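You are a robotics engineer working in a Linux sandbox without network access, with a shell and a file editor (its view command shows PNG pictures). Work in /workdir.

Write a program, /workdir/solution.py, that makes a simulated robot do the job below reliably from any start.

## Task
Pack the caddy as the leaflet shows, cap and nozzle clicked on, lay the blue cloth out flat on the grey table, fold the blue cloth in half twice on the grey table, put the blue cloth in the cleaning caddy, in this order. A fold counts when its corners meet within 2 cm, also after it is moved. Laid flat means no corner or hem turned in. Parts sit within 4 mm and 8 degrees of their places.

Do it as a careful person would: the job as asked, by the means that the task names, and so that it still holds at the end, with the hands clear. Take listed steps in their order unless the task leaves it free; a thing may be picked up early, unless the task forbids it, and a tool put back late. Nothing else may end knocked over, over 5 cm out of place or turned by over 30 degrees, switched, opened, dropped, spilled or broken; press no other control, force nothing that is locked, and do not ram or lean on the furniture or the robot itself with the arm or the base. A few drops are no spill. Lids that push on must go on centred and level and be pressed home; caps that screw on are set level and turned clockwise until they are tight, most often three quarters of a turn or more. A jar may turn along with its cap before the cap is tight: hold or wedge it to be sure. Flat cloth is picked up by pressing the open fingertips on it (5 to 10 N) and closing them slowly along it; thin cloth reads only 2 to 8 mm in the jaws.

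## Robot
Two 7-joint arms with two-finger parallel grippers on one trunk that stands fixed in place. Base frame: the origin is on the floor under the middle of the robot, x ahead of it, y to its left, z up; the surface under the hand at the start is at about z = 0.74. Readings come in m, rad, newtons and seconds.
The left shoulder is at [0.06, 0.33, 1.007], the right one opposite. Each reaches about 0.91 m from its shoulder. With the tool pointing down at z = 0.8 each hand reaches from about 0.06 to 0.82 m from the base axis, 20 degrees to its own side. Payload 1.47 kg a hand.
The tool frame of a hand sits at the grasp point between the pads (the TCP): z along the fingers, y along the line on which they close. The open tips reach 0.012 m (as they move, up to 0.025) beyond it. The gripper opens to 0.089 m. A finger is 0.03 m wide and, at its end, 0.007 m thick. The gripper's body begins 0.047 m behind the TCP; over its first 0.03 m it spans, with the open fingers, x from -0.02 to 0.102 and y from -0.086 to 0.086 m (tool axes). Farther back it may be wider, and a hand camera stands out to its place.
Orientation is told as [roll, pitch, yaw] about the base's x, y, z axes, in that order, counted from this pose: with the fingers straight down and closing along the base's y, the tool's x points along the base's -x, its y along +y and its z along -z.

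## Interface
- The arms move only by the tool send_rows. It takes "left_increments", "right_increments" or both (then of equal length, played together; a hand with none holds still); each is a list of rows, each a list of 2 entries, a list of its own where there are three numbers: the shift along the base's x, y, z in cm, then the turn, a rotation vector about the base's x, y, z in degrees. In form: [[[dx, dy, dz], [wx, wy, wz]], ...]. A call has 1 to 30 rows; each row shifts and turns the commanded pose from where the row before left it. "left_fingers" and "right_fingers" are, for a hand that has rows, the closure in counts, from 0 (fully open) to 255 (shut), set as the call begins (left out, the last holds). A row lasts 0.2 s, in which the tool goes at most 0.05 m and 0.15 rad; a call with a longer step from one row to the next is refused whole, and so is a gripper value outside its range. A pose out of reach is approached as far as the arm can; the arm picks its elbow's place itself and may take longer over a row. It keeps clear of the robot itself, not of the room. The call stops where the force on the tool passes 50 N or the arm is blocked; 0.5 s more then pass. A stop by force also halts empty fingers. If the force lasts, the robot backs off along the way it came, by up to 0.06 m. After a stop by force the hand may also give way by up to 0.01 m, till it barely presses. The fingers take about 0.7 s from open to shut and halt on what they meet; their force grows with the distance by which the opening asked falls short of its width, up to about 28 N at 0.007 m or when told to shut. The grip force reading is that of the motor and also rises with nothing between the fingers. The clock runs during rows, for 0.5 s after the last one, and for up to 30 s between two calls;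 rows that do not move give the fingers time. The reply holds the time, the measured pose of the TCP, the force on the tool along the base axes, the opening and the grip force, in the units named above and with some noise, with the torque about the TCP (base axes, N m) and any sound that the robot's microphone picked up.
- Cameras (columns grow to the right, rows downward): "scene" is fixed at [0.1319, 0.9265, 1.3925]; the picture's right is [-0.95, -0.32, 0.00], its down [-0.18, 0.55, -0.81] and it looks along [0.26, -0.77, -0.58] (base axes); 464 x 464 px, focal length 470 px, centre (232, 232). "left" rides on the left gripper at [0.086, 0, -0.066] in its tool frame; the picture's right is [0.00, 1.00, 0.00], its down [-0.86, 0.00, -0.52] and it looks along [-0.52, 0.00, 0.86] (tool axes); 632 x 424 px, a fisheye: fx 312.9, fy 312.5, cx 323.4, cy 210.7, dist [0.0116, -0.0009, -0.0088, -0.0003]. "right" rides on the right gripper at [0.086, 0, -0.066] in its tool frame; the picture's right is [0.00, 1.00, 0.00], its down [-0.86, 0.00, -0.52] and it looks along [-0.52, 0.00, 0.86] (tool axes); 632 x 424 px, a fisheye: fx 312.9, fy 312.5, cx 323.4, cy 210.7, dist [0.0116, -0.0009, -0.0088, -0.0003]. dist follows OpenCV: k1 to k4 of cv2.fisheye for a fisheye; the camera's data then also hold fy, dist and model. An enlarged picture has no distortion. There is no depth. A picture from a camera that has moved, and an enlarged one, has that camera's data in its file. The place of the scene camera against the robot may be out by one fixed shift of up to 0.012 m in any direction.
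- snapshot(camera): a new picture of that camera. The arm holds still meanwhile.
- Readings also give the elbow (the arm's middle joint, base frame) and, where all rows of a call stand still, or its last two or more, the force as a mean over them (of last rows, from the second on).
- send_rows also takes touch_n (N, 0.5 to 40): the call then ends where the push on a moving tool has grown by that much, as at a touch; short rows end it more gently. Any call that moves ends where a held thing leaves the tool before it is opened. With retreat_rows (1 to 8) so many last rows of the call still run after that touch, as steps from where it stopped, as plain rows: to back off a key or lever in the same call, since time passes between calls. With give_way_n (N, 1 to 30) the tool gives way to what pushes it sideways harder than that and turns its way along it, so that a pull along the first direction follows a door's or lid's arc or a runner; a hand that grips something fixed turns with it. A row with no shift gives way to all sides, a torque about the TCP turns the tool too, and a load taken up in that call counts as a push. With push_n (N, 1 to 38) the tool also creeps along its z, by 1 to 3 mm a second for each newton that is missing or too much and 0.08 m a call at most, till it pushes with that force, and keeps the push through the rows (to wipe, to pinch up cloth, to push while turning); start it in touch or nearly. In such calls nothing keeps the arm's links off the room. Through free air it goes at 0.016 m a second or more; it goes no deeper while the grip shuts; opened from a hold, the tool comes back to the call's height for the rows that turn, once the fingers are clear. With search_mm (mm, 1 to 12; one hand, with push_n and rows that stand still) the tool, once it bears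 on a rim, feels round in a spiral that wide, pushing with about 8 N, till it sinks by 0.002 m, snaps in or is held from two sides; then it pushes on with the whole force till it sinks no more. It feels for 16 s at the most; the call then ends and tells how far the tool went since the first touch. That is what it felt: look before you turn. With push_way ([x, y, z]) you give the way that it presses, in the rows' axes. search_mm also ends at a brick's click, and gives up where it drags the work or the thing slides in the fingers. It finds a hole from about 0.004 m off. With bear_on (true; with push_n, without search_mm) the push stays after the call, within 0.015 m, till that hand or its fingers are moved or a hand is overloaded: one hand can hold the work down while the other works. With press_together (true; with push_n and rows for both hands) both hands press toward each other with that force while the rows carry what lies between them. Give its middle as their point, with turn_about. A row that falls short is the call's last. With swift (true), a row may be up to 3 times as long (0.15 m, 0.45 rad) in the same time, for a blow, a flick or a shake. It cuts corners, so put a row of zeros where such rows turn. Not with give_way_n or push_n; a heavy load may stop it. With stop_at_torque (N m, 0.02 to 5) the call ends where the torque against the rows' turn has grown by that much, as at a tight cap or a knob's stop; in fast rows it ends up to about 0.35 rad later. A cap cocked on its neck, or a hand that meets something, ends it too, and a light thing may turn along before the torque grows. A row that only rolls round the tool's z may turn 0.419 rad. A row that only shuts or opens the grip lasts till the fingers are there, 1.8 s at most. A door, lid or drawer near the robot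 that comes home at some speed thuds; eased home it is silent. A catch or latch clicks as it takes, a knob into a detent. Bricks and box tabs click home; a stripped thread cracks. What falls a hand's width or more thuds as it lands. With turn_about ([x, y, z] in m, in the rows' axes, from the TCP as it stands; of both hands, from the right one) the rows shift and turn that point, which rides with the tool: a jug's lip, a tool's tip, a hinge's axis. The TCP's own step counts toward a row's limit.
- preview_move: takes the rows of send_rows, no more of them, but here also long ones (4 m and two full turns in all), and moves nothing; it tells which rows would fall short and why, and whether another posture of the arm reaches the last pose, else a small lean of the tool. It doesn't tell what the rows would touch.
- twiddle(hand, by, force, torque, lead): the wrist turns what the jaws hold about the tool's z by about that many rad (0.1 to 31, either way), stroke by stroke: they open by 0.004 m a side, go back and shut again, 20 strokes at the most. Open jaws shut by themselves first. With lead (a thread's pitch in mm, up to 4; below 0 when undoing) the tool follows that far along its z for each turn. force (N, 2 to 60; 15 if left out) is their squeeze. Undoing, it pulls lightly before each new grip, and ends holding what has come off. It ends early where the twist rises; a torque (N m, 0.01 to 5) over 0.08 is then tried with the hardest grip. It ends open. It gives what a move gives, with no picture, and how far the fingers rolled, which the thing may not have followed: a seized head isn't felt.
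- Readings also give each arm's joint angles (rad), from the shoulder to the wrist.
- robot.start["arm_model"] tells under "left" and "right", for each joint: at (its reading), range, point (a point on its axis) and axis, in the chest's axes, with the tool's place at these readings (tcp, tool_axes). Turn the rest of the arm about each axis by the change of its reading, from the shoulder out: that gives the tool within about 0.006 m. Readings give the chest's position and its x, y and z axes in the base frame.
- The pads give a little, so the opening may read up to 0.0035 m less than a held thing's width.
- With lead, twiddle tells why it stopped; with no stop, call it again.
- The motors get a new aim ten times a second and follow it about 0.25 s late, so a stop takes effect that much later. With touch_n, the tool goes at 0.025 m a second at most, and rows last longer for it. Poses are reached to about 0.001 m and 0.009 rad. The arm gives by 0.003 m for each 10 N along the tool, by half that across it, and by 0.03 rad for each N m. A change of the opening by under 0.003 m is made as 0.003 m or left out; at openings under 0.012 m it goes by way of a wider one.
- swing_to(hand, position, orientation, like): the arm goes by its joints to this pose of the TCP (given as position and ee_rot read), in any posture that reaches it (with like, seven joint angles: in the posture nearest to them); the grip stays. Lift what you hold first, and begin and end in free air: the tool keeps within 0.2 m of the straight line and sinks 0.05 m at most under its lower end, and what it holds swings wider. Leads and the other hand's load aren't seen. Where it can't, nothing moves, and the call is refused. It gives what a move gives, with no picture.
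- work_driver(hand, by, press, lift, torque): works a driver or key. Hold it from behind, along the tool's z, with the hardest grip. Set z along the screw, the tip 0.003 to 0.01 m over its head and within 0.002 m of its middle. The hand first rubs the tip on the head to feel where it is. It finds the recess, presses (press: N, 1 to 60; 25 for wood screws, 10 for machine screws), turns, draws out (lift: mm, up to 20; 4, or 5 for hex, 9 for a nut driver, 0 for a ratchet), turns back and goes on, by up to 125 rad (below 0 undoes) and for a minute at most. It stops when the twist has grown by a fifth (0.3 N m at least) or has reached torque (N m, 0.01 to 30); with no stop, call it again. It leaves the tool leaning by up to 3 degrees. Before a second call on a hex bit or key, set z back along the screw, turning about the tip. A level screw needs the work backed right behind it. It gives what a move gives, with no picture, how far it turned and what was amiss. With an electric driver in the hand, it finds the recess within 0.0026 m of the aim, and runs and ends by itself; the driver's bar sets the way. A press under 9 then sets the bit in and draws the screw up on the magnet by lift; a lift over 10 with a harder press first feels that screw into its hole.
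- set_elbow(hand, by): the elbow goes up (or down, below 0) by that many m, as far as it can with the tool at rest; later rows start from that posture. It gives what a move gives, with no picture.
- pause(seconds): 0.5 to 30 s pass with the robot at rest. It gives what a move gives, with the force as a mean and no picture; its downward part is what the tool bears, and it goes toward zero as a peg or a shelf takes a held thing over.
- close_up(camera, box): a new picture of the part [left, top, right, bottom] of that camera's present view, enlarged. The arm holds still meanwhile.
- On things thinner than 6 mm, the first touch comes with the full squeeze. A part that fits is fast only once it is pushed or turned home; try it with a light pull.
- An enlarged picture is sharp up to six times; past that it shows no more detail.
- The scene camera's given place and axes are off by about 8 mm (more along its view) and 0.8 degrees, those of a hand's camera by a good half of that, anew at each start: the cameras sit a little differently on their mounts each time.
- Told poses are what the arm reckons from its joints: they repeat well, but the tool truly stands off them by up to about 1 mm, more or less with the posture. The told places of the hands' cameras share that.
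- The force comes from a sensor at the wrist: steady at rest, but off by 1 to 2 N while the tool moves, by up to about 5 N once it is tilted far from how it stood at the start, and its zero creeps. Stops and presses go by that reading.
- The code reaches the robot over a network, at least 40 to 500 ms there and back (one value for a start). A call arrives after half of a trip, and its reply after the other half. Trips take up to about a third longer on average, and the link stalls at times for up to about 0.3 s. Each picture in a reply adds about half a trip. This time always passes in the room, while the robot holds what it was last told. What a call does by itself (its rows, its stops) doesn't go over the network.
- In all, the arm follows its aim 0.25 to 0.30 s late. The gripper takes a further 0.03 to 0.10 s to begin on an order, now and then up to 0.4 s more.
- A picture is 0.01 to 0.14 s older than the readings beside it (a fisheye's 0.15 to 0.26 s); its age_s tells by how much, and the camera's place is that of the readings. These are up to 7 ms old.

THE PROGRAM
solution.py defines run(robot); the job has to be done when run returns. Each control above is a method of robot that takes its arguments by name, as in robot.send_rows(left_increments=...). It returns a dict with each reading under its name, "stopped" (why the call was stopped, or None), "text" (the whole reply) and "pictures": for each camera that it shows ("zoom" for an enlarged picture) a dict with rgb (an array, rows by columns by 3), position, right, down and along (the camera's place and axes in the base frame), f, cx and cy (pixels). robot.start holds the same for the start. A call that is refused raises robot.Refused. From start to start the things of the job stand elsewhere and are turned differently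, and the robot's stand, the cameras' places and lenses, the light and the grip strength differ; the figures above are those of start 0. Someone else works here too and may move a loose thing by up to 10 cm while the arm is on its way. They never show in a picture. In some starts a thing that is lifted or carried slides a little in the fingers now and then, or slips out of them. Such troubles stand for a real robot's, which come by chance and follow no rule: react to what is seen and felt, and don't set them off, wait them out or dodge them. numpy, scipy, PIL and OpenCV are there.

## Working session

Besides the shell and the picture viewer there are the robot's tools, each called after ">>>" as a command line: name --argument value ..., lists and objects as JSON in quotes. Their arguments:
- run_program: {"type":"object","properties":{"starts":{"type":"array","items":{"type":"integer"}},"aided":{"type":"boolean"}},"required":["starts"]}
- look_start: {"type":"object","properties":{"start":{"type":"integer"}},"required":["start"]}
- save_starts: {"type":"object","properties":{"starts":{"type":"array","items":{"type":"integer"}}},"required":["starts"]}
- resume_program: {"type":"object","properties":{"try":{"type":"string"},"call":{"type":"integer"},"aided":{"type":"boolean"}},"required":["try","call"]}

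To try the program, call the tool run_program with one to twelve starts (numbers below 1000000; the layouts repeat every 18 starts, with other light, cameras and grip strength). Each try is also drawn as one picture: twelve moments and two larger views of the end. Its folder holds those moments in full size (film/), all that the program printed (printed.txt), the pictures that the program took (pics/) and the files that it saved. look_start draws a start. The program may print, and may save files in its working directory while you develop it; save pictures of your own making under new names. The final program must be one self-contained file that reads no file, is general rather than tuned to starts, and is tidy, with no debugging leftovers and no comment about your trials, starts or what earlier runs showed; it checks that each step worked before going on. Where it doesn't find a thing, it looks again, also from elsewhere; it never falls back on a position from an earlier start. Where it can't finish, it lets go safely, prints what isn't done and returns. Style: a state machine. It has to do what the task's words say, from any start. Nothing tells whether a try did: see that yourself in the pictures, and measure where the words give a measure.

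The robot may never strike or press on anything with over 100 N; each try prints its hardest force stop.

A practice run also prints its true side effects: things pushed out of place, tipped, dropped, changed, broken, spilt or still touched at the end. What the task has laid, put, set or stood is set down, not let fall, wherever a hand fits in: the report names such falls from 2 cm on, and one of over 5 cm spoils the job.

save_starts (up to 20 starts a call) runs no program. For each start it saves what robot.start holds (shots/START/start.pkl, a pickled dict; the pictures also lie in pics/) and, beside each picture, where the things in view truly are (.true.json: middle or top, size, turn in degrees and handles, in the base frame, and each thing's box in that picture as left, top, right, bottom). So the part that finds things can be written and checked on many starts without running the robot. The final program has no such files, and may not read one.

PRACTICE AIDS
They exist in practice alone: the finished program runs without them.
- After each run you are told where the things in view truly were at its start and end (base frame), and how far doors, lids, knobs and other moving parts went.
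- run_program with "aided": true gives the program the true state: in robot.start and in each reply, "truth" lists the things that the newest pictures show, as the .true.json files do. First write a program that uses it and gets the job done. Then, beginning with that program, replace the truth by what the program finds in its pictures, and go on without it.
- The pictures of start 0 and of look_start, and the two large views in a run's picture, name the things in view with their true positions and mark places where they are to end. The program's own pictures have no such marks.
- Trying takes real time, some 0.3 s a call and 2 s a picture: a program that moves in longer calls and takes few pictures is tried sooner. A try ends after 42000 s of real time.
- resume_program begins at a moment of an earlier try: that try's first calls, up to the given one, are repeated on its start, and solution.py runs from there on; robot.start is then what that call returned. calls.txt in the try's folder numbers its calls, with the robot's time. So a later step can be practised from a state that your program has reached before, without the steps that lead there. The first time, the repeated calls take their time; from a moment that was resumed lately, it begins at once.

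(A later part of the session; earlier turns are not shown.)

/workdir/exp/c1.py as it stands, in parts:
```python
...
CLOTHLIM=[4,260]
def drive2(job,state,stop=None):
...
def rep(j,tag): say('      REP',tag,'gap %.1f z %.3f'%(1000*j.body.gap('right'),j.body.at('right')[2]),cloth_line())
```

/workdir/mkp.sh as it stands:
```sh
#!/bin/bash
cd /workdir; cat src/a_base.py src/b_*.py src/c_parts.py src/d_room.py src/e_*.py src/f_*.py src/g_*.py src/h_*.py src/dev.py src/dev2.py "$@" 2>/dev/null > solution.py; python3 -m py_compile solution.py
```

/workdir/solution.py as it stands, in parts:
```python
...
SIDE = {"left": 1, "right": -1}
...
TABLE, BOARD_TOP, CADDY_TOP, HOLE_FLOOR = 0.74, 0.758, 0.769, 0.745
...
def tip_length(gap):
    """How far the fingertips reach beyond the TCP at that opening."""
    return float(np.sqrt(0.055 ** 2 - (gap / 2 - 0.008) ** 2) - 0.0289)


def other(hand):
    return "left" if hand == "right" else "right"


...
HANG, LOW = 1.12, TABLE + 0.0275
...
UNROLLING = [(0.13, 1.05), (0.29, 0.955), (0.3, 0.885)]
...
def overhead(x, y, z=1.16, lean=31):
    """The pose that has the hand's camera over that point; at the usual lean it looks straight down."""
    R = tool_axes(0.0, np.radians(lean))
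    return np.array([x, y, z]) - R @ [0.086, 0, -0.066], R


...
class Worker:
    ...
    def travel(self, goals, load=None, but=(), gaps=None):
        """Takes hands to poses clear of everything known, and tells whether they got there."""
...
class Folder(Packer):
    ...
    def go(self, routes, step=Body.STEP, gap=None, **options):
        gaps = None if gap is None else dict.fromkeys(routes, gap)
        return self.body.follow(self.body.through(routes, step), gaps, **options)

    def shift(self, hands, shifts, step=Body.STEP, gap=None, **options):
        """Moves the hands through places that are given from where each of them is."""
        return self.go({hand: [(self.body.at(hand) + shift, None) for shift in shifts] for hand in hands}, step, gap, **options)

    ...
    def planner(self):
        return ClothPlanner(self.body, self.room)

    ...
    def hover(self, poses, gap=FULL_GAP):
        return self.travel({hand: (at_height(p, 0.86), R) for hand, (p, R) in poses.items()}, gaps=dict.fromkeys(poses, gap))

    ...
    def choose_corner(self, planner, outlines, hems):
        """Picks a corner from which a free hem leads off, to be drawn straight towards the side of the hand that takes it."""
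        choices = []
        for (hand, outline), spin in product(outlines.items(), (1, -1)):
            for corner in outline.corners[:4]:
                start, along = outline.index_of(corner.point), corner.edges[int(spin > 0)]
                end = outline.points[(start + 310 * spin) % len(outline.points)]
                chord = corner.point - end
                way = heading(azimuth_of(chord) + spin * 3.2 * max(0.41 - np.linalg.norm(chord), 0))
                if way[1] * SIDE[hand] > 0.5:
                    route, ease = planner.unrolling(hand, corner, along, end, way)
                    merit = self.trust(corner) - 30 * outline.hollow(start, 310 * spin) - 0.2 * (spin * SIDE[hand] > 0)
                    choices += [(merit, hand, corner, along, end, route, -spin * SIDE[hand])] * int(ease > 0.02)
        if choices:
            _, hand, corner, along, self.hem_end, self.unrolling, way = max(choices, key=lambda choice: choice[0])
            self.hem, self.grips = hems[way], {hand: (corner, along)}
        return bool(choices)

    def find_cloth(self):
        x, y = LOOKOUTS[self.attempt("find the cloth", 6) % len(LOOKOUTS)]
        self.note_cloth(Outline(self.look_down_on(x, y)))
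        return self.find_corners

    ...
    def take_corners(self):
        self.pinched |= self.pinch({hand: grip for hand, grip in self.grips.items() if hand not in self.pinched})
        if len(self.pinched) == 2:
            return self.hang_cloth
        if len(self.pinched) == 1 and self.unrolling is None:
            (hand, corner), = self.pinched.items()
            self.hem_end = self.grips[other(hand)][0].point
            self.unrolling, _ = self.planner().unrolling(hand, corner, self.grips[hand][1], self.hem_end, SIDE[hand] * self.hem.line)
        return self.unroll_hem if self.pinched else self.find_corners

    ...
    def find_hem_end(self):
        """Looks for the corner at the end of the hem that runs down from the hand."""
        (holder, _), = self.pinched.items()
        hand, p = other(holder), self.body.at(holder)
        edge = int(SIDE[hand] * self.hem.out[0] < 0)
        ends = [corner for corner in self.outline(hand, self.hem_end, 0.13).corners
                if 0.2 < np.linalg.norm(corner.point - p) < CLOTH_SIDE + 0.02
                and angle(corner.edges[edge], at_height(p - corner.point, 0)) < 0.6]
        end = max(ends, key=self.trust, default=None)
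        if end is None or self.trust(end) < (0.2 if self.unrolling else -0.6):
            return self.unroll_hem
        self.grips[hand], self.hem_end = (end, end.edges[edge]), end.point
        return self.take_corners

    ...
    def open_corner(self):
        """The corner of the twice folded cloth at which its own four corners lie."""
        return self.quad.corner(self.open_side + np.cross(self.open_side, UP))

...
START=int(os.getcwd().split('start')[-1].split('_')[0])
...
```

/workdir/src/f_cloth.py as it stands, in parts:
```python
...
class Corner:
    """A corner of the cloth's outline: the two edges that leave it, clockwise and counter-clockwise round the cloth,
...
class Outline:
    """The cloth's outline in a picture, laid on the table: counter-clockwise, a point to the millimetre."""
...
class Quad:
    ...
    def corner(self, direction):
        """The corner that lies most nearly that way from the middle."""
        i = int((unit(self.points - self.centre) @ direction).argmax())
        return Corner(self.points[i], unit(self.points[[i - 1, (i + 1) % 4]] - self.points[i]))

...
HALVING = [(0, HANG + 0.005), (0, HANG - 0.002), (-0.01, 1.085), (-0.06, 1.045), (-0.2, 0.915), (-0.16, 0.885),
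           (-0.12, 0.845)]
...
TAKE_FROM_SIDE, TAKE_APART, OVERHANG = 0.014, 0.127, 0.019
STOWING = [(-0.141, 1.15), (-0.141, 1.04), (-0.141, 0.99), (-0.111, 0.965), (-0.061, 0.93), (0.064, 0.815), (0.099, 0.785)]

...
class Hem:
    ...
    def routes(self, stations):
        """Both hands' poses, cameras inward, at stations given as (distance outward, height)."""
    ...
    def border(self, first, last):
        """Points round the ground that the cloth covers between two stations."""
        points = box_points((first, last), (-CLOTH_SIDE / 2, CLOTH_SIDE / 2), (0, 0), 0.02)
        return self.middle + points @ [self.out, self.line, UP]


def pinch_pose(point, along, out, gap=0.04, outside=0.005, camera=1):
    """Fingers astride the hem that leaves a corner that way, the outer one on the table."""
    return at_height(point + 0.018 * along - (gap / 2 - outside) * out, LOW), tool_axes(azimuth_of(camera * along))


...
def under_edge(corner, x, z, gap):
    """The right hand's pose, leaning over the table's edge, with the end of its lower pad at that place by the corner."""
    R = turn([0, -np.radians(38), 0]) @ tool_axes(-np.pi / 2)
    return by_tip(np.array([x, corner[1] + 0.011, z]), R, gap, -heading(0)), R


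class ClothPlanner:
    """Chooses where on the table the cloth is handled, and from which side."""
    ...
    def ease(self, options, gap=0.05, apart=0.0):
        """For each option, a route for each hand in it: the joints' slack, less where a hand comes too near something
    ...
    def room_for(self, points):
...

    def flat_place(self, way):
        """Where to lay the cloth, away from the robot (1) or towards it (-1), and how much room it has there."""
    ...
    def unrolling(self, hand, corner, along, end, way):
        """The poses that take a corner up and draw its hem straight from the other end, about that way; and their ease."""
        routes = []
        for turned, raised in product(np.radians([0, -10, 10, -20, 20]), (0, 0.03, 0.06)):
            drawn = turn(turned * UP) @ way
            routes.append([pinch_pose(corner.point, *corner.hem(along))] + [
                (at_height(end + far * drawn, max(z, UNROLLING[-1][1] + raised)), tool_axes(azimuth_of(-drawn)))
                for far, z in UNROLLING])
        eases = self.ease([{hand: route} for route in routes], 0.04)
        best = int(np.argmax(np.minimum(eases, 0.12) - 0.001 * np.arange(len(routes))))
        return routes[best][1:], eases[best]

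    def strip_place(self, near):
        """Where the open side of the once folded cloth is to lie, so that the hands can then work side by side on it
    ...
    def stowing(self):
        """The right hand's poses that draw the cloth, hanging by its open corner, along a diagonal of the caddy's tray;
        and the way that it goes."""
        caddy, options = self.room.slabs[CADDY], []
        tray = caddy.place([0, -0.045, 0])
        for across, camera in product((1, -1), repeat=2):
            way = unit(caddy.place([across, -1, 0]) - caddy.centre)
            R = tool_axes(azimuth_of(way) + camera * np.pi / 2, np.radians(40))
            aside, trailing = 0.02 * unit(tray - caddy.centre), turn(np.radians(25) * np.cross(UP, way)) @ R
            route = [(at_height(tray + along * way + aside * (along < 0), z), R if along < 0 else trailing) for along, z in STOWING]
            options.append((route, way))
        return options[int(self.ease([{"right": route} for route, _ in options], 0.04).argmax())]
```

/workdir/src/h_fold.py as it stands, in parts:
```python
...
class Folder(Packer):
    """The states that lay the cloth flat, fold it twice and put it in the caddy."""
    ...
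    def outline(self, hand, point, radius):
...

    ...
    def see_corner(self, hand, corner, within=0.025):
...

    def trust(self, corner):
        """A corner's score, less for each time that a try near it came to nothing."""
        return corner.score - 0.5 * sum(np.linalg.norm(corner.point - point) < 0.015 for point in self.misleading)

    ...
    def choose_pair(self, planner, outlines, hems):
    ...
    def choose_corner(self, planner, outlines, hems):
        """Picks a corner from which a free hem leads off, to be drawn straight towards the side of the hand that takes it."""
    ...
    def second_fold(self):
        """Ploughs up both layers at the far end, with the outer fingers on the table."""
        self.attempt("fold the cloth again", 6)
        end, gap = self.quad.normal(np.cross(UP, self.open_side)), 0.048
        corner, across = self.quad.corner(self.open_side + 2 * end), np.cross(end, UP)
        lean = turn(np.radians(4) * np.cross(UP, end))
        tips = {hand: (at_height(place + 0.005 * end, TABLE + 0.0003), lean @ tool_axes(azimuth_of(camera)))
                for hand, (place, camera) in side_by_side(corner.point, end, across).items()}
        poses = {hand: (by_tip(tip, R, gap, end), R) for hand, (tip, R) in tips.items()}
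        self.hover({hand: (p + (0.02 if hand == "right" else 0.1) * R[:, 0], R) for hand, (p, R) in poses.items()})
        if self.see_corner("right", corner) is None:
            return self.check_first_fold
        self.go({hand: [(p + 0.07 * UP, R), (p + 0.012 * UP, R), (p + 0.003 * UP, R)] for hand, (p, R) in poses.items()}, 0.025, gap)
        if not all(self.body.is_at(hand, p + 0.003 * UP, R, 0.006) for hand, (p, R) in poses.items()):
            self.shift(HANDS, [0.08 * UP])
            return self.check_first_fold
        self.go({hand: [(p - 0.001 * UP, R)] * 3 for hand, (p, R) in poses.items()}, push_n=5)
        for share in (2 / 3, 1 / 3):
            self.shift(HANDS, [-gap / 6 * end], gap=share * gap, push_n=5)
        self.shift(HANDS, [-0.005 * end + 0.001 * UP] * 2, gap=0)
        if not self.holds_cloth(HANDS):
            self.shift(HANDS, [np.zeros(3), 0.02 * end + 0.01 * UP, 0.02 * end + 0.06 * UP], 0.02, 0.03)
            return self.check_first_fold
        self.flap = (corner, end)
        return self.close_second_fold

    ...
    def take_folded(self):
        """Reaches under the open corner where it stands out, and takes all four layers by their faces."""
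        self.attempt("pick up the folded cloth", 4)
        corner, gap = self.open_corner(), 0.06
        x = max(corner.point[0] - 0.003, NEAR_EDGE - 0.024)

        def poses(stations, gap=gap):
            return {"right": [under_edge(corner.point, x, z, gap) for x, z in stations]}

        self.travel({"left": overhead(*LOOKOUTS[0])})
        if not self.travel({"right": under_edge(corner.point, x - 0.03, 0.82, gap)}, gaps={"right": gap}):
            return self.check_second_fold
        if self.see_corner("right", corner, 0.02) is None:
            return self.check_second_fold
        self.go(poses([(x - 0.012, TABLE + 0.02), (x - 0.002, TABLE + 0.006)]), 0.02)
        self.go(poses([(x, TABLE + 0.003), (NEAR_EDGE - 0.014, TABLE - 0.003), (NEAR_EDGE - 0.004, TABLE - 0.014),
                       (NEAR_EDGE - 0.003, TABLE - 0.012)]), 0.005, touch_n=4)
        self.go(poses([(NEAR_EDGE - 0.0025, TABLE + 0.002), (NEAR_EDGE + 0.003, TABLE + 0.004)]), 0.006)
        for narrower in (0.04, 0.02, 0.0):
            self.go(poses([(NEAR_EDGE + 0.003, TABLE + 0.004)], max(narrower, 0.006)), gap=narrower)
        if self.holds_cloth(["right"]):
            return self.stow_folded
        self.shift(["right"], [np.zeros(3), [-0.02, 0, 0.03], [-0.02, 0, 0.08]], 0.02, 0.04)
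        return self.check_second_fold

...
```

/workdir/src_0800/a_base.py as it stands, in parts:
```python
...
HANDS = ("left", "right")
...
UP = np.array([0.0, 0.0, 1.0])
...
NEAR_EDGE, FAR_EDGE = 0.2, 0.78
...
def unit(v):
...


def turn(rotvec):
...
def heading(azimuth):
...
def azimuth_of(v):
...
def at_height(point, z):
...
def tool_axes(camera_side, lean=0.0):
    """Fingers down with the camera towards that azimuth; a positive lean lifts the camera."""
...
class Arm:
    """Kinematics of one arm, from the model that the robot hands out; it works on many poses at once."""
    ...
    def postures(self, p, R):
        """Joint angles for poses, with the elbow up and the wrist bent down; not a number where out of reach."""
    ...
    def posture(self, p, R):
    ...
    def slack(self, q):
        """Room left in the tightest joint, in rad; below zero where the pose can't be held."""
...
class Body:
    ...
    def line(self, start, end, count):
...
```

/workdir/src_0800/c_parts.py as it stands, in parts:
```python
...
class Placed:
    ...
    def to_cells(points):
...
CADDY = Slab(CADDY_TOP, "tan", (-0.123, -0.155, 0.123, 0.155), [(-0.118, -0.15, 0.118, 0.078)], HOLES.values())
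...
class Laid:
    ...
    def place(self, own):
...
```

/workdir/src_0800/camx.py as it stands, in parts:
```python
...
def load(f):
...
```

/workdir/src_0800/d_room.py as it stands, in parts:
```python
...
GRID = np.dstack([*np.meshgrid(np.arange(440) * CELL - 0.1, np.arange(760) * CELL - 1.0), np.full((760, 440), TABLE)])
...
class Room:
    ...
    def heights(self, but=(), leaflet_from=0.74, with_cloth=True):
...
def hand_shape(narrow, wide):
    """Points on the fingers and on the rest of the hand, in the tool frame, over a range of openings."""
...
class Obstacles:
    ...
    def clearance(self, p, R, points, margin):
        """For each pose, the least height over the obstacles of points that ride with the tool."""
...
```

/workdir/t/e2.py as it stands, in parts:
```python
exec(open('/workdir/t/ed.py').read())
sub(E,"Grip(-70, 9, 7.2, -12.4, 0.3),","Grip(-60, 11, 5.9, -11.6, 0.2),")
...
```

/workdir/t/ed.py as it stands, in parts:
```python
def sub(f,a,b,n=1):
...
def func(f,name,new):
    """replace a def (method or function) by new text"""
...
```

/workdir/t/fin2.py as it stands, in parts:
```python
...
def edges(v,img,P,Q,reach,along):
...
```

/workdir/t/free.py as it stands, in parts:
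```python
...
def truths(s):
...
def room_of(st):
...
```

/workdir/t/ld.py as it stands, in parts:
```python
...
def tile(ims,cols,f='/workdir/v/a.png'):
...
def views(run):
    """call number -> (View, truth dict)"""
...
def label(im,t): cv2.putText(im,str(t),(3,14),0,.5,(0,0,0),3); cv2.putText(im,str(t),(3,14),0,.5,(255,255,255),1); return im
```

```bash
cd /workdir; cat > /tmp/e4.py <<'E'
exec(open('/workdir/t/ed.py').read())
sub(H,'''    def trust(self''','''    def still_there(self, hand, corner):
        """Whether a close look shows a corner of the folded cloth where it was."""
        points = self.outline(hand, corner.point, 0.07).points
        return np.linalg.norm(points[(points @ corner.outward).argmax()] - corner.point) < 0.025

    def trust(self''')
sub(H,'''        if self.see_corner("right", corner) is None:
''','''        if not self.still_there("right", corner):
''')
sub(H,'''        if self.see_corner("right", corner, 0.02) is None:
''','''        if not self.still_there("right", corner):
''')
E
python3 /tmp/e4.py; cat > t/h5.py <<'E'
__name__='x'; exec(open('/workdir/t/free.py').read())
class B: arms={h:Arm(pickle.load(open('/workdir/shots/0/start.pkl','rb')),h) for h in HANDS}
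for st in range(18):
    room=room_of(st); t=time.time(); P=ClothPlanner(B,room); line='L%d'%st
    hem,r=P.flat_place(1); line+=' %s room %.0f'%(hem.middle[:2],1000*r)
    s=P.strip_place(hem.middle); ex=s.middle+(NEAR_EDGE-s.middle[0])/s.line[0]*s.line
    line+=' | strip %s turn %d room %.0f ease %.2f exit %.3f'%((s.middle-.087*s.out)[:2].round(2),np.degrees(azimuth_of(-s.out)),1000*P.room_for(s.border(-.2,.02)),P.ease([s.routes(HALVING)],apart=.15)[0],ex[1])
    route,way=P.stowing(); line+=' | stow way %d cam %d ease %.2f'%(np.degrees(azimuth_of(way)),np.degrees(azimuth_of(route[0][1][:,0])),P.ease([{'right':route}],.04)[0])
    a=B.arms['right']; p,R=under_edge(ex,.19,.735,.06); line+=' edge slack %.2f'%a.slack(a.posture(p,R))
    C=np.array(truths(st)['blue cloth']['own_corners']); C[:,2]=.742; ch=C[2]-C[3]; way=heading(azimuth_of(ch)+3.2*(.41-np.linalg.norm(ch))); al=heading(azimuth_of(ch)+np.pi-.9)
    route,e=P.unrolling('right',Corner(C[2],np.array([np.cross(UP,al),al])),al,C[3],way); line+=' | unroll %d %s %.2f'%(np.degrees(azimuth_of(way)),route[-1][0].round(2),e)
    print(line,'t %.1f'%(time.time()-t))
E
python3 t/h5.py
```

```text
L0 [ 0.46 -0.04] room 34 | strip [ 0.45 -0.03] turn 75 room 34 ease 0.24 exit -0.047 | stow way 44 cam -45 ease -0.50 edge slack 0.41 | unroll -98 [ 0.5  -0.26  0.88] 0.30 t 3.0
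L1 [0.46  0.085] room 32 | strip [0.44 0.04] turn 81 room 57 ease 0.27 exit -0.011 | stow way 89 cam 0 ease 0.03 edge slack 0.53 | unroll -92 [ 0.52 -0.23  0.88] -0.50 t 3.7
L2 [0.46  0.045] room 35 | strip [0.45 0.01] turn 78 room 80 ease 0.27 exit -0.020 | stow way 23 cam -66 ease 0.30 edge slack 0.50 | unroll -88 [ 0.53 -0.27  0.88] 0.30 t 3.5
L3 [ 0.46 -0.02] room 39 | strip [0.44 0.04] turn 81 room 45 ease 0.27 exit -0.011 | stow way 81 cam 171 ease -0.50 edge slack 0.53 | unroll -117 [ 0.33 -0.3   0.88] 0.30 t 1.9
L4 [0.46 0.12] room 38 | strip [0.44 0.04] turn 81 room 35 ease 0.28 exit -0.006 | stow way 16 cam -73 ease 0.30 edge slack 0.54 | unroll -104 [ 0.44 -0.22  0.88] 0.30 t 2.3
L5 [0.46  0.055] room 35 | strip [0.44 0.04] turn 81 room 83 ease 0.27 exit -0.011 | stow way -20 cam 69 ease 0.30 edge slack 0.53 | unroll -109 [ 0.45 -0.17  0.88] 0.30 t 2.1
L6 [0.46 0.  ] room 39 | strip [0.45 0.01] turn 78 room 57 ease 0.27 exit -0.020 | stow way 64 cam -25 ease 0.13 edge slack 0.50 | unroll -88 [ 0.5  -0.32  0.88] 0.30 t 1.9
L7 [0.46 0.  ] room 56 | strip [0.45 0.01] turn 78 room 80 ease 0.27 exit -0.020 | stow way -9 cam 80 ease -0.50 edge slack 0.50 | unroll -107 [ 0.5  -0.27  0.88] 0.30 t 2.3
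L8 [0.45 0.  ] room -9 | strip [0.45 0.01] turn 78 room 48 ease 0.27 exit -0.020 | stow way 82 cam -7 ease 0.02 edge slack 0.50 | unroll -114 [ 0.44 -0.25  0.88] 0.30 t 1.8
L9 [0.46 0.  ] room 56 | strip [0.45 0.01] turn 78 room 80 ease 0.27 exit -0.020 | stow way 30 cam 120 ease -0.50 edge slack 0.50 | unroll -99 [ 0.46 -0.17  0.88] 0.30 t 2.1
L10 [0.46 0.  ] room 43 | strip [0.45 0.01] turn 78 room 80 ease 0.27 exit -0.020 | stow way -41 cam 48 ease 0.30 edge slack 0.50 | unroll -110 [ 0.46 -0.24  0.88] 0.30 t 2.3
L11 [0.46 0.  ] room 56 | strip [0.45 0.01] turn 78 room 75 ease 0.27 exit -0.020 | stow way -71 cam 18 ease 0.23 edge slack 0.50 | unroll -89 [ 0.46 -0.26  0.88] 0.30 t 2.1
L12 [0.46 0.  ] room 53 | strip [0.45 0.01] turn 78 room 80 ease 0.27 exit -0.020 | stow way 1 cam 91 ease 0.30 edge slack 0.50 | unroll -82 [ 0.6  -0.25  0.88] 0.30 t 2.3
L13 [0.45  0.035] room 30 | strip [0.44 0.03] turn 81 room 52 ease 0.26 exit -0.016 | stow way 73 cam 163 ease -0.50 edge slack 0.51 | unroll -91 [ 0.48 -0.29  0.88] 0.30 t 1.7
L14 [0.46  0.095] room 38 | strip [0.44 0.03] turn 81 room 29 ease 0.26 exit -0.016 | stow way 75 cam -14 ease -0.50 edge slack 0.51 | unroll -121 [ 0.36 -0.08  0.88] 0.30 t 2.3
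L15 [ 0.46  -0.015] room 35 | strip [0.45 0.01] turn 78 room 70 ease 0.27 exit -0.020 | stow way -126 cam -36 ease -0.50 edge slack 0.50 | unroll -117 [ 0.45 -0.25  0.88] 0.30 t 2.4
L16 [0.46 0.  ] room 56 | strip [0.45 0.01] turn 78 room 80 ease 0.27 exit -0.020 | stow way -6 cam 83 ease -0.50 edge slack 0.50 | unroll -97 [ 0.52 -0.33  0.88] -0.50 t 2.9
L17 [0.46 0.  ] room 47 | strip [0.45 0.01] turn 78 room 67 ease 0.27 exit -0.020 | stow way 48 cam -41 ease -0.50 edge slack 0.50 | unroll -94 [ 0.51 -0.31  0.88] 0.30 t 3.0
```

```bash
cd /workdir; cat > t/h6.py <<'E'
__name__='x'; exec(open('/workdir/t/free.py').read())
class B: arms={h:Arm(pickle.load(open('/workdir/shots/0/start.pkl','rb')),h) for h in HANDS}
fingers,rest=hand_shape(0,.04)
for st in (0,1,3,7,8,9,13,14,15,16,17):
    room=room_of(st); P=ClothPlanner(B,room); caddy=room.slabs[CADDY]; tray=caddy.place([0,-.045,0]); print('L',st,tray[:2].round(2),'yaw %d'%np.degrees(caddy.yaw))
    for across,camera in product((1,-1),repeat=2):
        way=unit(caddy.place([across,-1,0])-caddy.centre); R=tool_axes(azimuth_of(way)+camera*np.pi/2,np.radians(40))
        aside,tr=.02*unit(tray-caddy.centre),turn(np.radians(25)*np.cross(UP,way))@R
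        route=[(at_height(tray+al*way+aside*(al<0),z),R if al<0 else tr) for al,z in STOWING]
        p,Rs=(np.array(c) for c in zip(*route)); a=B.arms['right']; q=a.postures(p,Rs)
        print('   way %4d cam %4d'%(np.degrees(azimuth_of(way)),np.degrees(azimuth_of(R[:,0]))),'slack',np.int32(100*a.slack(q))[[0,2,4,5,6]],'fing',np.int32(1000*P.obstacles.clearance(p+.004*UP,Rs,fingers,.0025))[4:],'rest',np.int32(1000*P.obstacles.clearance(p,Rs,rest,.008))[4:])
E
python3 t/h6.py
```

```text
L 0 [ 0.52 -0.43] yaw 89
   way   44 cam  134 slack [-100   13   23   18 -100] fing [159  35   5] rest [177  19 -42]
   way   44 cam  -45 slack [ 80  44  56  98 111] fing [159  35   0] rest [161  34  -1]
   way  -45 cam   44 slack [ 87  49  66 115  98] fing [159  35   5] rest [161  34  -7]
   way  -45 cam -135 slack [  50   42   49   26 -100] fing [159  35   5] rest [177  19 -42]
L 1 [ 0.42 -0.29] yaw 224
   way  179 cam  -90 slack [66 90 73 -2 11] fing [159  35   5] rest [177  22   4]
   way  179 cam   89 slack [ 86 103  84  -8   8] fing [159  35   0] rest [161  34  -7]
   way   89 cam  179 slack [12  6 -7 45 49] fing [159  35   5] rest [161  34  -7]
   way   89 cam    0 slack [64 20  2 39 48] fing [159  35   5] rest [177  22   4]
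L 3 [ 0.51 -0.42] yaw 126
   way   81 cam  171 slack [-100   17    2   31   36] fing [159  35   5] rest [177  22   4]
   way   81 cam   -8 slack [95 64 53 62 67] fing [159  35   0] rest [161  34  -1]
   way   -8 cam   81 slack [85 78 79 74 51] fing [159  35   0] rest [161  34 -17]
   way   -8 cam  -98 slack [88 75 81 81 60] fing [159  35   5] rest [177  22 -45]
L 7 [ 0.46 -0.54] yaw 35
   way   -9 cam   80 slack [65 57 61 61 37] fing [159  35   5] rest [177 -11 -78]
   way   -9 cam  -99 slack [ 94  53  70 105  87] fing [159  35   0] rest [161  34  -7]
   way  -99 cam   -9 slack [78 40 46 75 85] fing [159  35   0] rest [161  34  -7]
   way  -99 cam  170 slack [-100   -6    5   51   38] fing [159  35   5] rest [177  -6 -36]
L 8 [ 0.42 -0.32] yaw 217
   way  172 cam  -97 slack [63 88 71 -1 12] fing [159  35   5] rest [177  22   4]
   way  172 cam   82 slack [ 89 104  82  -7   7] fing [159  35   0] rest [161  34  -7]
   way   82 cam  172 slack [ 8  4 -6 47 51] fing [159  35   0] rest [161  34  -1]
   way   82 cam   -7 slack [62 18  2 41 51] fing [159  35   5] rest [177  22   4]
L 9 [ 0.53 -0.43] yaw 75
   way   30 cam  120 slack [  36   31   40    4 -100] fing [159  35   5] rest [177 -10 -66]
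   way   30 cam  -59 slack [ 85  48  64 120 109] fing [159  35   0] rest [161  34  -7]
   way  -59 cam   30 slack [ 83  47  62 114 116] fing [159  35   0] rest [161  34  -7]
   way  -59 cam -149 slack [  22   26   35    1 -100] fing [159  35   5] rest [177  19 -26]
L 13 [ 0.49 -0.32] yaw 118
   way   73 cam  163 slack [-100   -8    3   51   51] fing [159  35   5] rest [177  22   4]
   way   73 cam  -16 slack [75 37 41 70 79] fing [159  35   0] rest [161  34  -7]
   way  -16 cam   73 slack [ 92  51  67 109  92] fing [159  35   0] rest [161  34  -7]
   way  -16 cam -106 slack [65 57 60 71 49] fing [159  35   5] rest [177  22 -11]
L 14 [ 0.5  -0.28] yaw 120
   way   75 cam  165 slack [-100   -3    8   55   42] fing [159  35   5] rest [177  22   4]
   way   75 cam  -14 slack [75 36 44 75 86] fing [159  35   0] rest [161  34  -7]
   way  -14 cam   75 slack [ 89  49  65 112  95] fing [159  35   0] rest [161  34  -1]
   way  -14 cam -104 slack [62 53 57 63 40] fing [159  35   5] rest [177  22 -26]
L 15 [ 0.4  -0.43] yaw 278
   way -126 cam  -36 slack [86 49 22 23 24] fing [159  35   5] rest [177  22   4]
   way -126 cam  143 slack [41 35 19 28 33] fing [159  35   0] rest [161  34  -7]
   way  143 cam -126 slack [65 82 65  3 15] fing [159  35   0] rest [161  34  -7]
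   way  143 cam   53 slack [101 107  72  -3   3] fing [159  35   5] rest [177  22   4]
L 16 [ 0.47 -0.48] yaw 38
   way   -6 cam   83 slack [69 62 64 69 47] fing [159  35   5] rest [177  14 -15]
   way   -6 cam  -96 slack [ 97  56  72 102  83] fing [159  35   0] rest [161  34  -7]
   way  -96 cam   -6 slack [79 42 42 69 78] fing [159  35   0] rest [161  34  -1]
   way  -96 cam  173 slack [-100   -4    0   48   49] fing [159  35   5] rest [177  22 -36]
L 17 [ 0.48 -0.47] yaw 93
   way   48 cam  138 slack [-100    0   11   51   36] fing [159  35   5] rest [177  22   4]
   way   48 cam  -41 slack [75 36 45 79 90] fing [159  35   0] rest [161  34  -7]
   way  -41 cam   48 slack [ 88  47  64 114  97] fing [159  35   0] rest [161  34  -7]
   way  -41 cam -131 slack [59 50 55 59 35] fing [159  35   5] rest [177  22 -10]
```

```bash
cd /workdir; cat > /tmp/e5.py <<'E'
exec(open('/workdir/t/ed.py').read())
sub(F,'(0.099, 0.785)]','(0.097, 0.792)]')
sub(F,'''for across, camera in product((1, -1), repeat=2):''','''for tilt, across, camera in product(np.radians([40, 28]), (1, -1), (1, -1)):''')
sub(F,'''camera * np.pi / 2, np.radians(40))''','''camera * np.pi / 2, tilt)''')
sub(F,'turn(np.radians(25) * np.cross(UP, way))','turn(np.radians(20) * np.cross(UP, way))')
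sub(F,'''        return options[int(self.ease([{"right": route} for route, _ in options], 0.04).argmax())]''','''        eases = self.ease([{"right": route} for route, _ in options], 0.03)
        return options[int(np.argmax(eases + 0.1 * (eases > 0.1) * (np.arange(len(options)) < 4)))]''')
sub(F,'(0, 0.03, 0.06)):','(0, 0.03, 0.06, 0.09)):')
E
python3 /tmp/e5.py; sed -i 's/\],.04)\[0\])$/],.03)[0])/' t/h5.py; python3 t/h5.py | cut -d'|' -f1,3,4
```

```text
L0 [ 0.46 -0.04] room 34 | stow way 44 cam -45 ease 0.30 edge slack 0.41 | unroll -98 [ 0.5  -0.26  0.88] 0.30 t 2.5
L1 [0.46  0.085] room 32 | stow way 89 cam 0 ease 0.20 edge slack 0.53 | unroll -92 [ 0.52 -0.23  0.88] -0.50 t 3.0
L2 [0.46  0.045] room 35 | stow way 23 cam 113 ease 0.30 edge slack 0.50 | unroll -88 [ 0.53 -0.27  0.88] 0.30 t 3.1
L3 [ 0.46 -0.02] room 39 | stow way 81 cam -8 ease 0.30 edge slack 0.53 | unroll -117 [ 0.33 -0.3   0.88] 0.30 t 3.0
L4 [0.46 0.12] room 38 | stow way 106 cam 16 ease 0.30 edge slack 0.54 | unroll -104 [ 0.44 -0.22  0.88] 0.30 t 3.5
L5 [0.46  0.055] room 35 | stow way -20 cam 69 ease 0.30 edge slack 0.53 | unroll -109 [ 0.45 -0.17  0.88] 0.30 t 2.7
L6 [0.46 0.  ] room 39 | stow way 64 cam -25 ease 0.27 edge slack 0.50 | unroll -88 [ 0.5  -0.32  0.88] 0.30 t 3.6
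L7 [0.46 0.  ] room 56 | stow way -9 cam -99 ease 0.30 edge slack 0.50 | unroll -107 [ 0.5  -0.27  0.88] 0.30 t 2.3
L8 [0.45 0.  ] room -9 | stow way 82 cam -7 ease 0.19 edge slack 0.50 | unroll -114 [ 0.44 -0.25  0.88] 0.30 t 2.0
L9 [0.46 0.  ] room 56 | stow way 30 cam -59 ease 0.30 edge slack 0.50 | unroll -99 [ 0.46 -0.17  0.88] 0.30 t 2.6
L10 [0.46 0.  ] room 43 | stow way -41 cam 48 ease 0.30 edge slack 0.50 | unroll -110 [ 0.46 -0.24  0.88] 0.30 t 3.2
L11 [0.46 0.  ] room 56 | stow way -71 cam -161 ease 0.23 edge slack 0.50 | unroll -89 [ 0.46 -0.26  0.88] 0.30 t 2.2
L12 [0.46 0.  ] room 53 | stow way 1 cam 91 ease 0.30 edge slack 0.50 | unroll -82 [ 0.6  -0.25  0.88] 0.30 t 3.0
L13 [0.45  0.035] room 30 | stow way 73 cam -16 ease 0.30 edge slack 0.51 | unroll -91 [ 0.48 -0.29  0.88] 0.30 t 2.3
L14 [0.46  0.095] room 38 | stow way 75 cam -14 ease 0.30 edge slack 0.51 | unroll -121 [ 0.36 -0.08  0.88] 0.30 t 3.3
L15 [ 0.46  -0.015] room 35 | stow way -126 cam -36 ease 0.29 edge slack 0.50 | unroll -117 [ 0.45 -0.25  0.88] 0.30 t 2.5
L16 [0.46 0.  ] room 56 | stow way -6 cam 83 ease 0.30 edge slack 0.50 | unroll -97 [ 0.52 -0.33  0.88] -0.50 t 2.4
L17 [0.46 0.  ] room 47 | stow way 48 cam -41 ease 0.30 edge slack 0.50 | unroll -94 [ 0.51 -0.31  0.88] 0.30 t 2.0
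```

```bash
cd /workdir; cat > t/h7.py <<'E'
__name__='x'; exec(open('/workdir/t/free.py').read())
for f in ('g_pack','h_fold'): exec(open('/workdir/src/%s.py'%f).read())
class B: arms={h:Arm(pickle.load(open('/workdir/shots/0/start.pkl','rb')),h) for h in HANDS}
fingers,rest=hand_shape(0,.04)
for s in (18,19,20,21,22,23,24,28,29,31,32,34):
    V=views('025_start%d'%s); room=room_of(s%18); P=ClothPlanner(B,room); j=Folder.__new__(Folder); j.misleading=[]
    O={V[n][0].hand:Outline(V[n][0]) for n in(14,15)}; C=np.array(V[14][1]['blue cloth']['own_corners']); hems={w:P.flat_place(w)[0] for w in(1,-1)}
    def nm(c): e=np.linalg.norm((C-c.point)[:,:2],axis=1); return ('C%d'%e.argmin() if e.min()<.02 else '--')+' %.2f'%c.score
    line='%d L%d'%(s,s%18)
    if j.choose_pair(P,O,hems): line+=' PAIR %s'%[nm(c) for c,_ in j.grips.values()]
    if j.choose_corner(P,O,hems): line+=' ONE %s out %.0f to %s'%([(h,nm(c)) for h,(c,_) in j.grips.items()],j.hem.out[0],j.unrolling[-1][0].round(2))
    c=min(O['right'].corners,key=lambda c:np.linalg.norm(c.point-C[2]))
    for cam in (1,-1):
        p,R=pinch_pose(c.point,*c.hem(c.edges[1]),camera=cam); line+=' | fing %.0f rest %.0f slack %.2f'%(1000*P.obstacles.clearance(p[None]+.004*UP,R[None],fingers,.0025)[0],1000*P.obstacles.clearance(p[None],R[None],rest,.008)[0],B.arms['right'].slack(B.arms['right'].posture(p,R)))
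    print(line)
E
python3 t/h7.py
```

```text
18 L0 ONE [('right', 'C2 0.36')] out 1 to [ 0.5  -0.26  0.88] | fing 6 rest 48 slack 0.71 | fing 6 rest 48 slack 0.71
19 L1 ONE [('right', 'C2 0.79')] out -1 to [ 0.25 -0.15  0.88] | fing -23 rest 19 slack 0.75 | fing -23 rest 19 slack 0.44
20 L2 ONE [('right', 'C2 0.74')] out 1 to [ 0.53 -0.27  0.88] | fing 6 rest 19 slack 0.69 | fing 6 rest 19 slack 0.60
21 L3 ONE [('right', 'C2 0.79')] out 1 to [ 0.35 -0.29  0.88] | fing 6 rest 48 slack 0.35 | fing 6 rest 48 slack 0.35
22 L4 ONE [('right', 'C2 0.17')] out 1 to [ 0.43 -0.25  0.88] | fing 6 rest 19 slack 0.58 | fing 6 rest 19 slack 0.54
23 L5 PAIR ['C3 0.62', 'C2 0.85'] ONE [('right', 'C2 0.85')] out 1 to [ 0.46 -0.17  0.88] | fing 6 rest 48 slack 0.83 | fing 6 rest 48 slack 0.83
24 L6 ONE [('right', 'C2 0.72')] out 1 to [ 0.5  -0.31  0.88] | fing 6 rest 48 slack 0.54 | fing 6 rest 48 slack 0.54
28 L10 PAIR ['C3 0.53', 'C2 0.73'] ONE [('right', 'C2 0.73')] out 1 to [ 0.48 -0.24  0.88] | fing 6 rest 48 slack 0.74 | fing 6 rest 48 slack 0.68
29 L11 ONE [('right', 'C2 0.74')] out 1 to [ 0.45 -0.26  0.88] | fing 6 rest 48 slack 0.49 | fing 6 rest 48 slack 0.49
31 L13 PAIR ['C3 0.89', 'C2 0.64'] ONE [('right', 'C2 0.64')] out 1 to [ 0.47 -0.32  0.88] | fing 6 rest 46 slack 0.50 | fing 6 rest 48 slack 0.50
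32 L14 PAIR ['C3 0.59', 'C2 0.79'] ONE [('right', 'C2 0.79')] out 1 to [ 0.34 -0.1   0.88] | fing 6 rest 48 slack 0.90 | fing 6 rest 48 slack 0.90
34 L16 ONE [('right', 'C2 0.74')] out -1 to [ 0.25 -0.23  0.88] | fing 6 rest -39 slack 0.61 | fing 6 rest -39 slack 0.27
```

```bash
cd /workdir; cat > t/h8.py <<'E'
__name__='x'; exec(open('/workdir/t/free.py').read())
ims=[]
for st in range(18):
    room=room_of(st); C=np.array(truths(st)['blue cloth']['own_corners']); h=room.heights(with_cloth=False)
    d=lambda lo:1000*np.linalg.norm((GRID[(h>lo)&(GRID[...,1]<-.1)&(GRID[...,0]>.2)]-C[2])[:,:2],axis=1).min()
    print('L%d C2 %s rim %.0f tall %.0f'%(st,C[2][:2],d(.76),d(.79)),end=' | ')
    if st in(1,4,8,13,16,7):
        v=np.uint8(np.dstack([np.clip(220-(h-.74)*1200,0,255)]*3)); v[room.cloth]=(255,170,120)
        for i,c in enumerate(C): cv2.circle(v,tuple(np.int32(to_cells(c))),2,(0,0,255),-1)
        v=np.ascontiguousarray(v[160:560,100:340].transpose(1,0,2)[::-1,::-1]); ims.append(label(cv2.resize(v,None,fx=1.25,fy=1.25),st))
tile(ims,3)
E
python3 t/h8.py
```

```text
L0 C2 [ 0.39 -0.12] rim 188 tall 202 | L1 C2 [ 0.403 -0.119] rim 22 tall 277 | L2 C2 [ 0.402 -0.145] rim 32 tall 279 | L3 C2 [ 0.276 -0.135] rim 241 tall 291 | L4 C2 [ 0.345 -0.113] rim 39 tall 215 | L5 C2 [ 0.368 -0.042] rim 143 tall 156 | L6 C2 [ 0.374 -0.185] rim 108 tall 316 | L7 C2 [ 0.409 -0.156] rim 149 tall 172 | L8 C2 [ 0.369 -0.109] rim 88 tall 334 | L9 C2 [ 0.358 -0.044] rim 219 tall 242 | L10 C2 [ 0.377 -0.086] rim 259 tall 282 | L11 C2 [ 0.332 -0.136] rim 156 tall 189 | L12 C2 [ 0.469 -0.177] rim 70 tall 91 | L13 C2 [ 0.352 -0.171] rim 79 tall 138 | L14 C2 [0.301 0.052] rim 261 tall 317 | L15 C2 [ 0.382 -0.106] rim 202 tall 255 | L16 C2 [ 0.406 -0.22 ] rim 45 tall 61 | L17 C2 [ 0.397 -0.206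] rim 140 tall 178 | 
```

View /workdir/v/a.png

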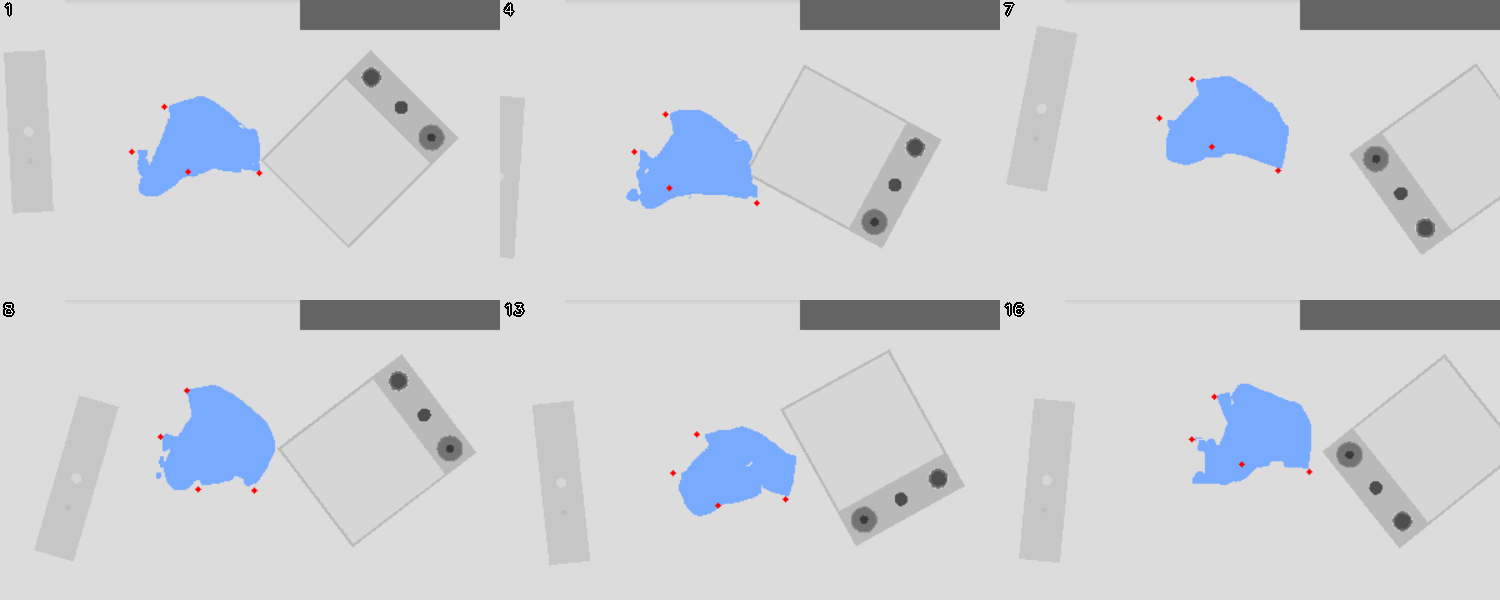

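```bash
cd /workdir; cat > /tmp/e6.py <<'E'
exec(open('/workdir/t/ed.py').read())
func(F,'unrolling','''
    def unrolling(self, hand, end, way):
        """The poses that peel a hem up and draw it straight from its other end, about that way; and their ease."""
        routes = []
        for turned, raised in product(np.radians([0, -10, 10, -20, 20]), (0, 0.03, 0.06)):
            drawn = turn(turned * UP) @ way
            routes.append([(at_height(end + far * drawn, max(z, UNROLLING[-1][1] + raised)), tool_axes(azimuth_of(-drawn)))
                           for far, z in UNROLLING])
        eases = self.ease([{hand: route} for route in routes], 0.04)
        best = int(np.argmax(np.minimum(eases, 0.12) - 0.001 * np.arange(len(routes))))
        return routes[best], eases[best]

    def sliding(self, hand, corner, along):
        """The first and last pose of a fingertip that slides a corner to where there is room to pinch it, if there is any."""
        p, R = pinch_pose(corner.point, *corner.hem(along))
        start = at_height(corner.point - 0.034 * corner.outward, LOW)
        shifts = [far * turn(turned * UP) @ corner.outward
                  for far, turned in product((0.04, 0.06, 0.08), np.radians([0, -25, 25, -50, 50, -70, 70]))]
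        eases = self.ease([{hand: [(start, R), (start + shift, R), (p + 0.7 * shift, R), (p + shift, R)]} for shift in shifts], 0.04)
        return next(([(start, R), (start + shift, R)] for shift, ease in zip(shifts, eases)
                     if ease > 0.02 and (corner.point + shift)[0] > NEAR_EDGE + 0.025), None)
''')
sub(H,'''        return self.take_corners if self.choose_pair(planner, outlines, hems) or self.choose_corner(planner, outlines, hems) \\
            else self.find_corners
''','''        if self.choose_pair(planner, outlines, hems):
            return self.take_corners
        if not self.choose_corner(planner, outlines, hems):
            return self.find_corners
        (hand, (corner, along)), = self.grips.items()
        has_room = planner.ease([{hand: [pinch_pose(corner.point, *corner.hem(along))]}], 0.04)[0] > 0.02
        return self.take_corners if has_room else self.slide_corner
''')
sub(H,'planner.unrolling(hand, corner, along, end, way)','planner.unrolling(hand, end, way)')
sub(H,'''            (hand, corner), = self.pinched.items()
            self.hem_end = self.grips[other(hand)][0].point
            self.unrolling, _ = self.planner().unrolling(hand, corner, self.grips[hand][1], self.hem_end, SIDE[hand] * self.hem.line)
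''','''            hand, = self.pinched
            self.hem_end = self.grips[other(hand)][0].point
            self.unrolling, _ = self.planner().unrolling(hand, self.hem_end, SIDE[hand] * self.hem.line)
''')
sub(H,'''    def find_cloth(self):''','''    def slide_corner(self):
        """Presses lightly on a corner that lies too close to something, and slides it clear."""
        (hand, (corner, along)), = self.grips.items()
        route = self.planner().sliding(hand, corner, along)
        if route is None:
            self.misleading += [corner.point] * 3
        elif self.hover({hand: route[0]}, 0) and self.still_there(hand, corner):
            self.go({hand: [(route[0][0] + 0.008 * UP, None)]}, 0.02, 0)
            self.go({hand: route[:1] * 3}, push_n=4)
            self.shift([hand], [route[1][0] - route[0][0]], 0.008, push_n=4)
            self.shift([hand], [0.02 * UP, 0.08 * UP], 0.02)
        return self.find_corners

    def find_cloth(self):''')
sub(H,'''        (hand, corner), = self.pinched.items()
        if not self.unrolling:''','''        hand, = self.pinched
        if not self.unrolling:''')
sub(H,'''        (holder, _), = self.pinched.items()''','''        holder, = self.pinched''')
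sub(H,'''self.hover({hand: route[0]}, 0) and''','''self.hover({hand: route[0]}) and''')
sub(H,'''            self.go({hand: [(route[0][0] + 0.008 * UP, None)]}, 0.02, 0)''','''            self.go({hand: [(route[0][0] + z * UP, None) for z in (0.08, 0.07, 0.008)]}, 0.02, 0)''')
E
python3 /tmp/e6.py; sed -i "s/^    c=min(O/    h,=j.grips; c,al=j.grips[h]; r=P.sliding(h,c,al); line+=' slide %s'%(None if r is None else (r[1][0]-r[0][0]).round(3))\n&/" t/h7.py; python3 t/h7.py | cut -d'|' -f1,2
cat > exp/full.py <<'E'
class Patter(Folder):
    def push_to_edge(self):
        if START%2==0 and not self.attempts['pat']:
            self.attempts['pat']+=1; c=self.open_corner(); f=np.cross(self.open_side,UP); R=tool_axes(azimuth_of(self.open_side))
            p=at_height(c.point-.009*f-.017*self.open_side,TABLE+tip_length(0)+.007); self.travel({'left':overhead(.42,.3)})
            self.hover({'right':(p,R)},0); self.go({'right':[(p+.03*UP,R),(p,R),(p,R),(p,R)]},.015); rep(self,'patting'); self.shift(['right'],[.03*UP,.1*UP],.02); rep(self,'patted'); return self.check_second_fold
        return Folder.push_to_edge(self)
CLOTHLIM[:]=[4,300]
def experiment(robot):
    j=Patter(robot); drive2(j,j.look_round)
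E
./mkp.sh exp/c1.py exp/full.py; python3 -m pyflakes solution.py 2>/dev/null | head
```

```text
18 L0 ONE [('right', 'C2 0.36')] out 1 to [ 0.5  -0.26  0.88] slide [-0.038 -0.013  0.   ] | fing 6 rest 48 slack 0.71 
19 L1 ONE [('right', 'C2 0.79')] out 1 to [ 0.53 -0.23  0.88] slide [-0.04   0.004  0.   ] | fing -23 rest 19 slack 0.75 
20 L2 ONE [('right', 'C2 0.74')] out 1 to [ 0.53 -0.27  0.88] slide [-0.034 -0.022  0.   ] | fing 6 rest 19 slack 0.69 
21 L3 ONE [('right', 'C2 0.79')] out 1 to [ 0.35 -0.29  0.88] slide [-0.037 -0.015  0.   ] | fing 6 rest 48 slack 0.35 
22 L4 ONE [('right', 'C2 0.17')] out 1 to [ 0.43 -0.25  0.88] slide None | fing 6 rest 19 slack 0.58 
23 L5 PAIR ['C3 0.62', 'C2 0.85'] ONE [('right', 'C2 0.85')] out 1 to [ 0.46 -0.17  0.88] slide [-0.034 -0.021  0.   ] | fing 6 rest 48 slack 0.83 
24 L6 ONE [('right', 'C2 0.72')] out 1 to [ 0.5  -0.31  0.88] slide [-0.035 -0.019  0.   ] | fing 6 rest 48 slack 0.54 
28 L10 PAIR ['C3 0.53', 'C2 0.73'] ONE [('right', 'C2 0.73')] out 1 to [ 0.48 -0.24  0.88] slide [-0.032 -0.024  0.   ] | fing 6 rest 48 slack 0.74 
29 L11 ONE [('right', 'C2 0.74')] out 1 to [ 0.45 -0.26  0.88] slide [-0.032 -0.023  0.   ] | fing 6 rest 48 slack 0.49 
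31 L13 PAIR ['C3 0.89', 'C2 0.64'] ONE [('right', 'C2 0.64')] out 1 to [ 0.47 -0.32  0.88] slide [-0.035 -0.019  0.   ] | fing 6 rest 46 slack 0.50 
32 L14 PAIR ['C3 0.59', 'C2 0.79'] ONE [('right', 'C2 0.79')] out 1 to [ 0.34 -0.1   0.88] slide [-0.04  -0.004  0.   ] | fing 6 rest 48 slack 0.90 
34 L16 ONE [('right', 'C2 0.74')] out 1 to [ 0.51 -0.36  0.88] slide [-0.039  0.006  0.   ] | fing 6 rest -39 slack 0.61 
```

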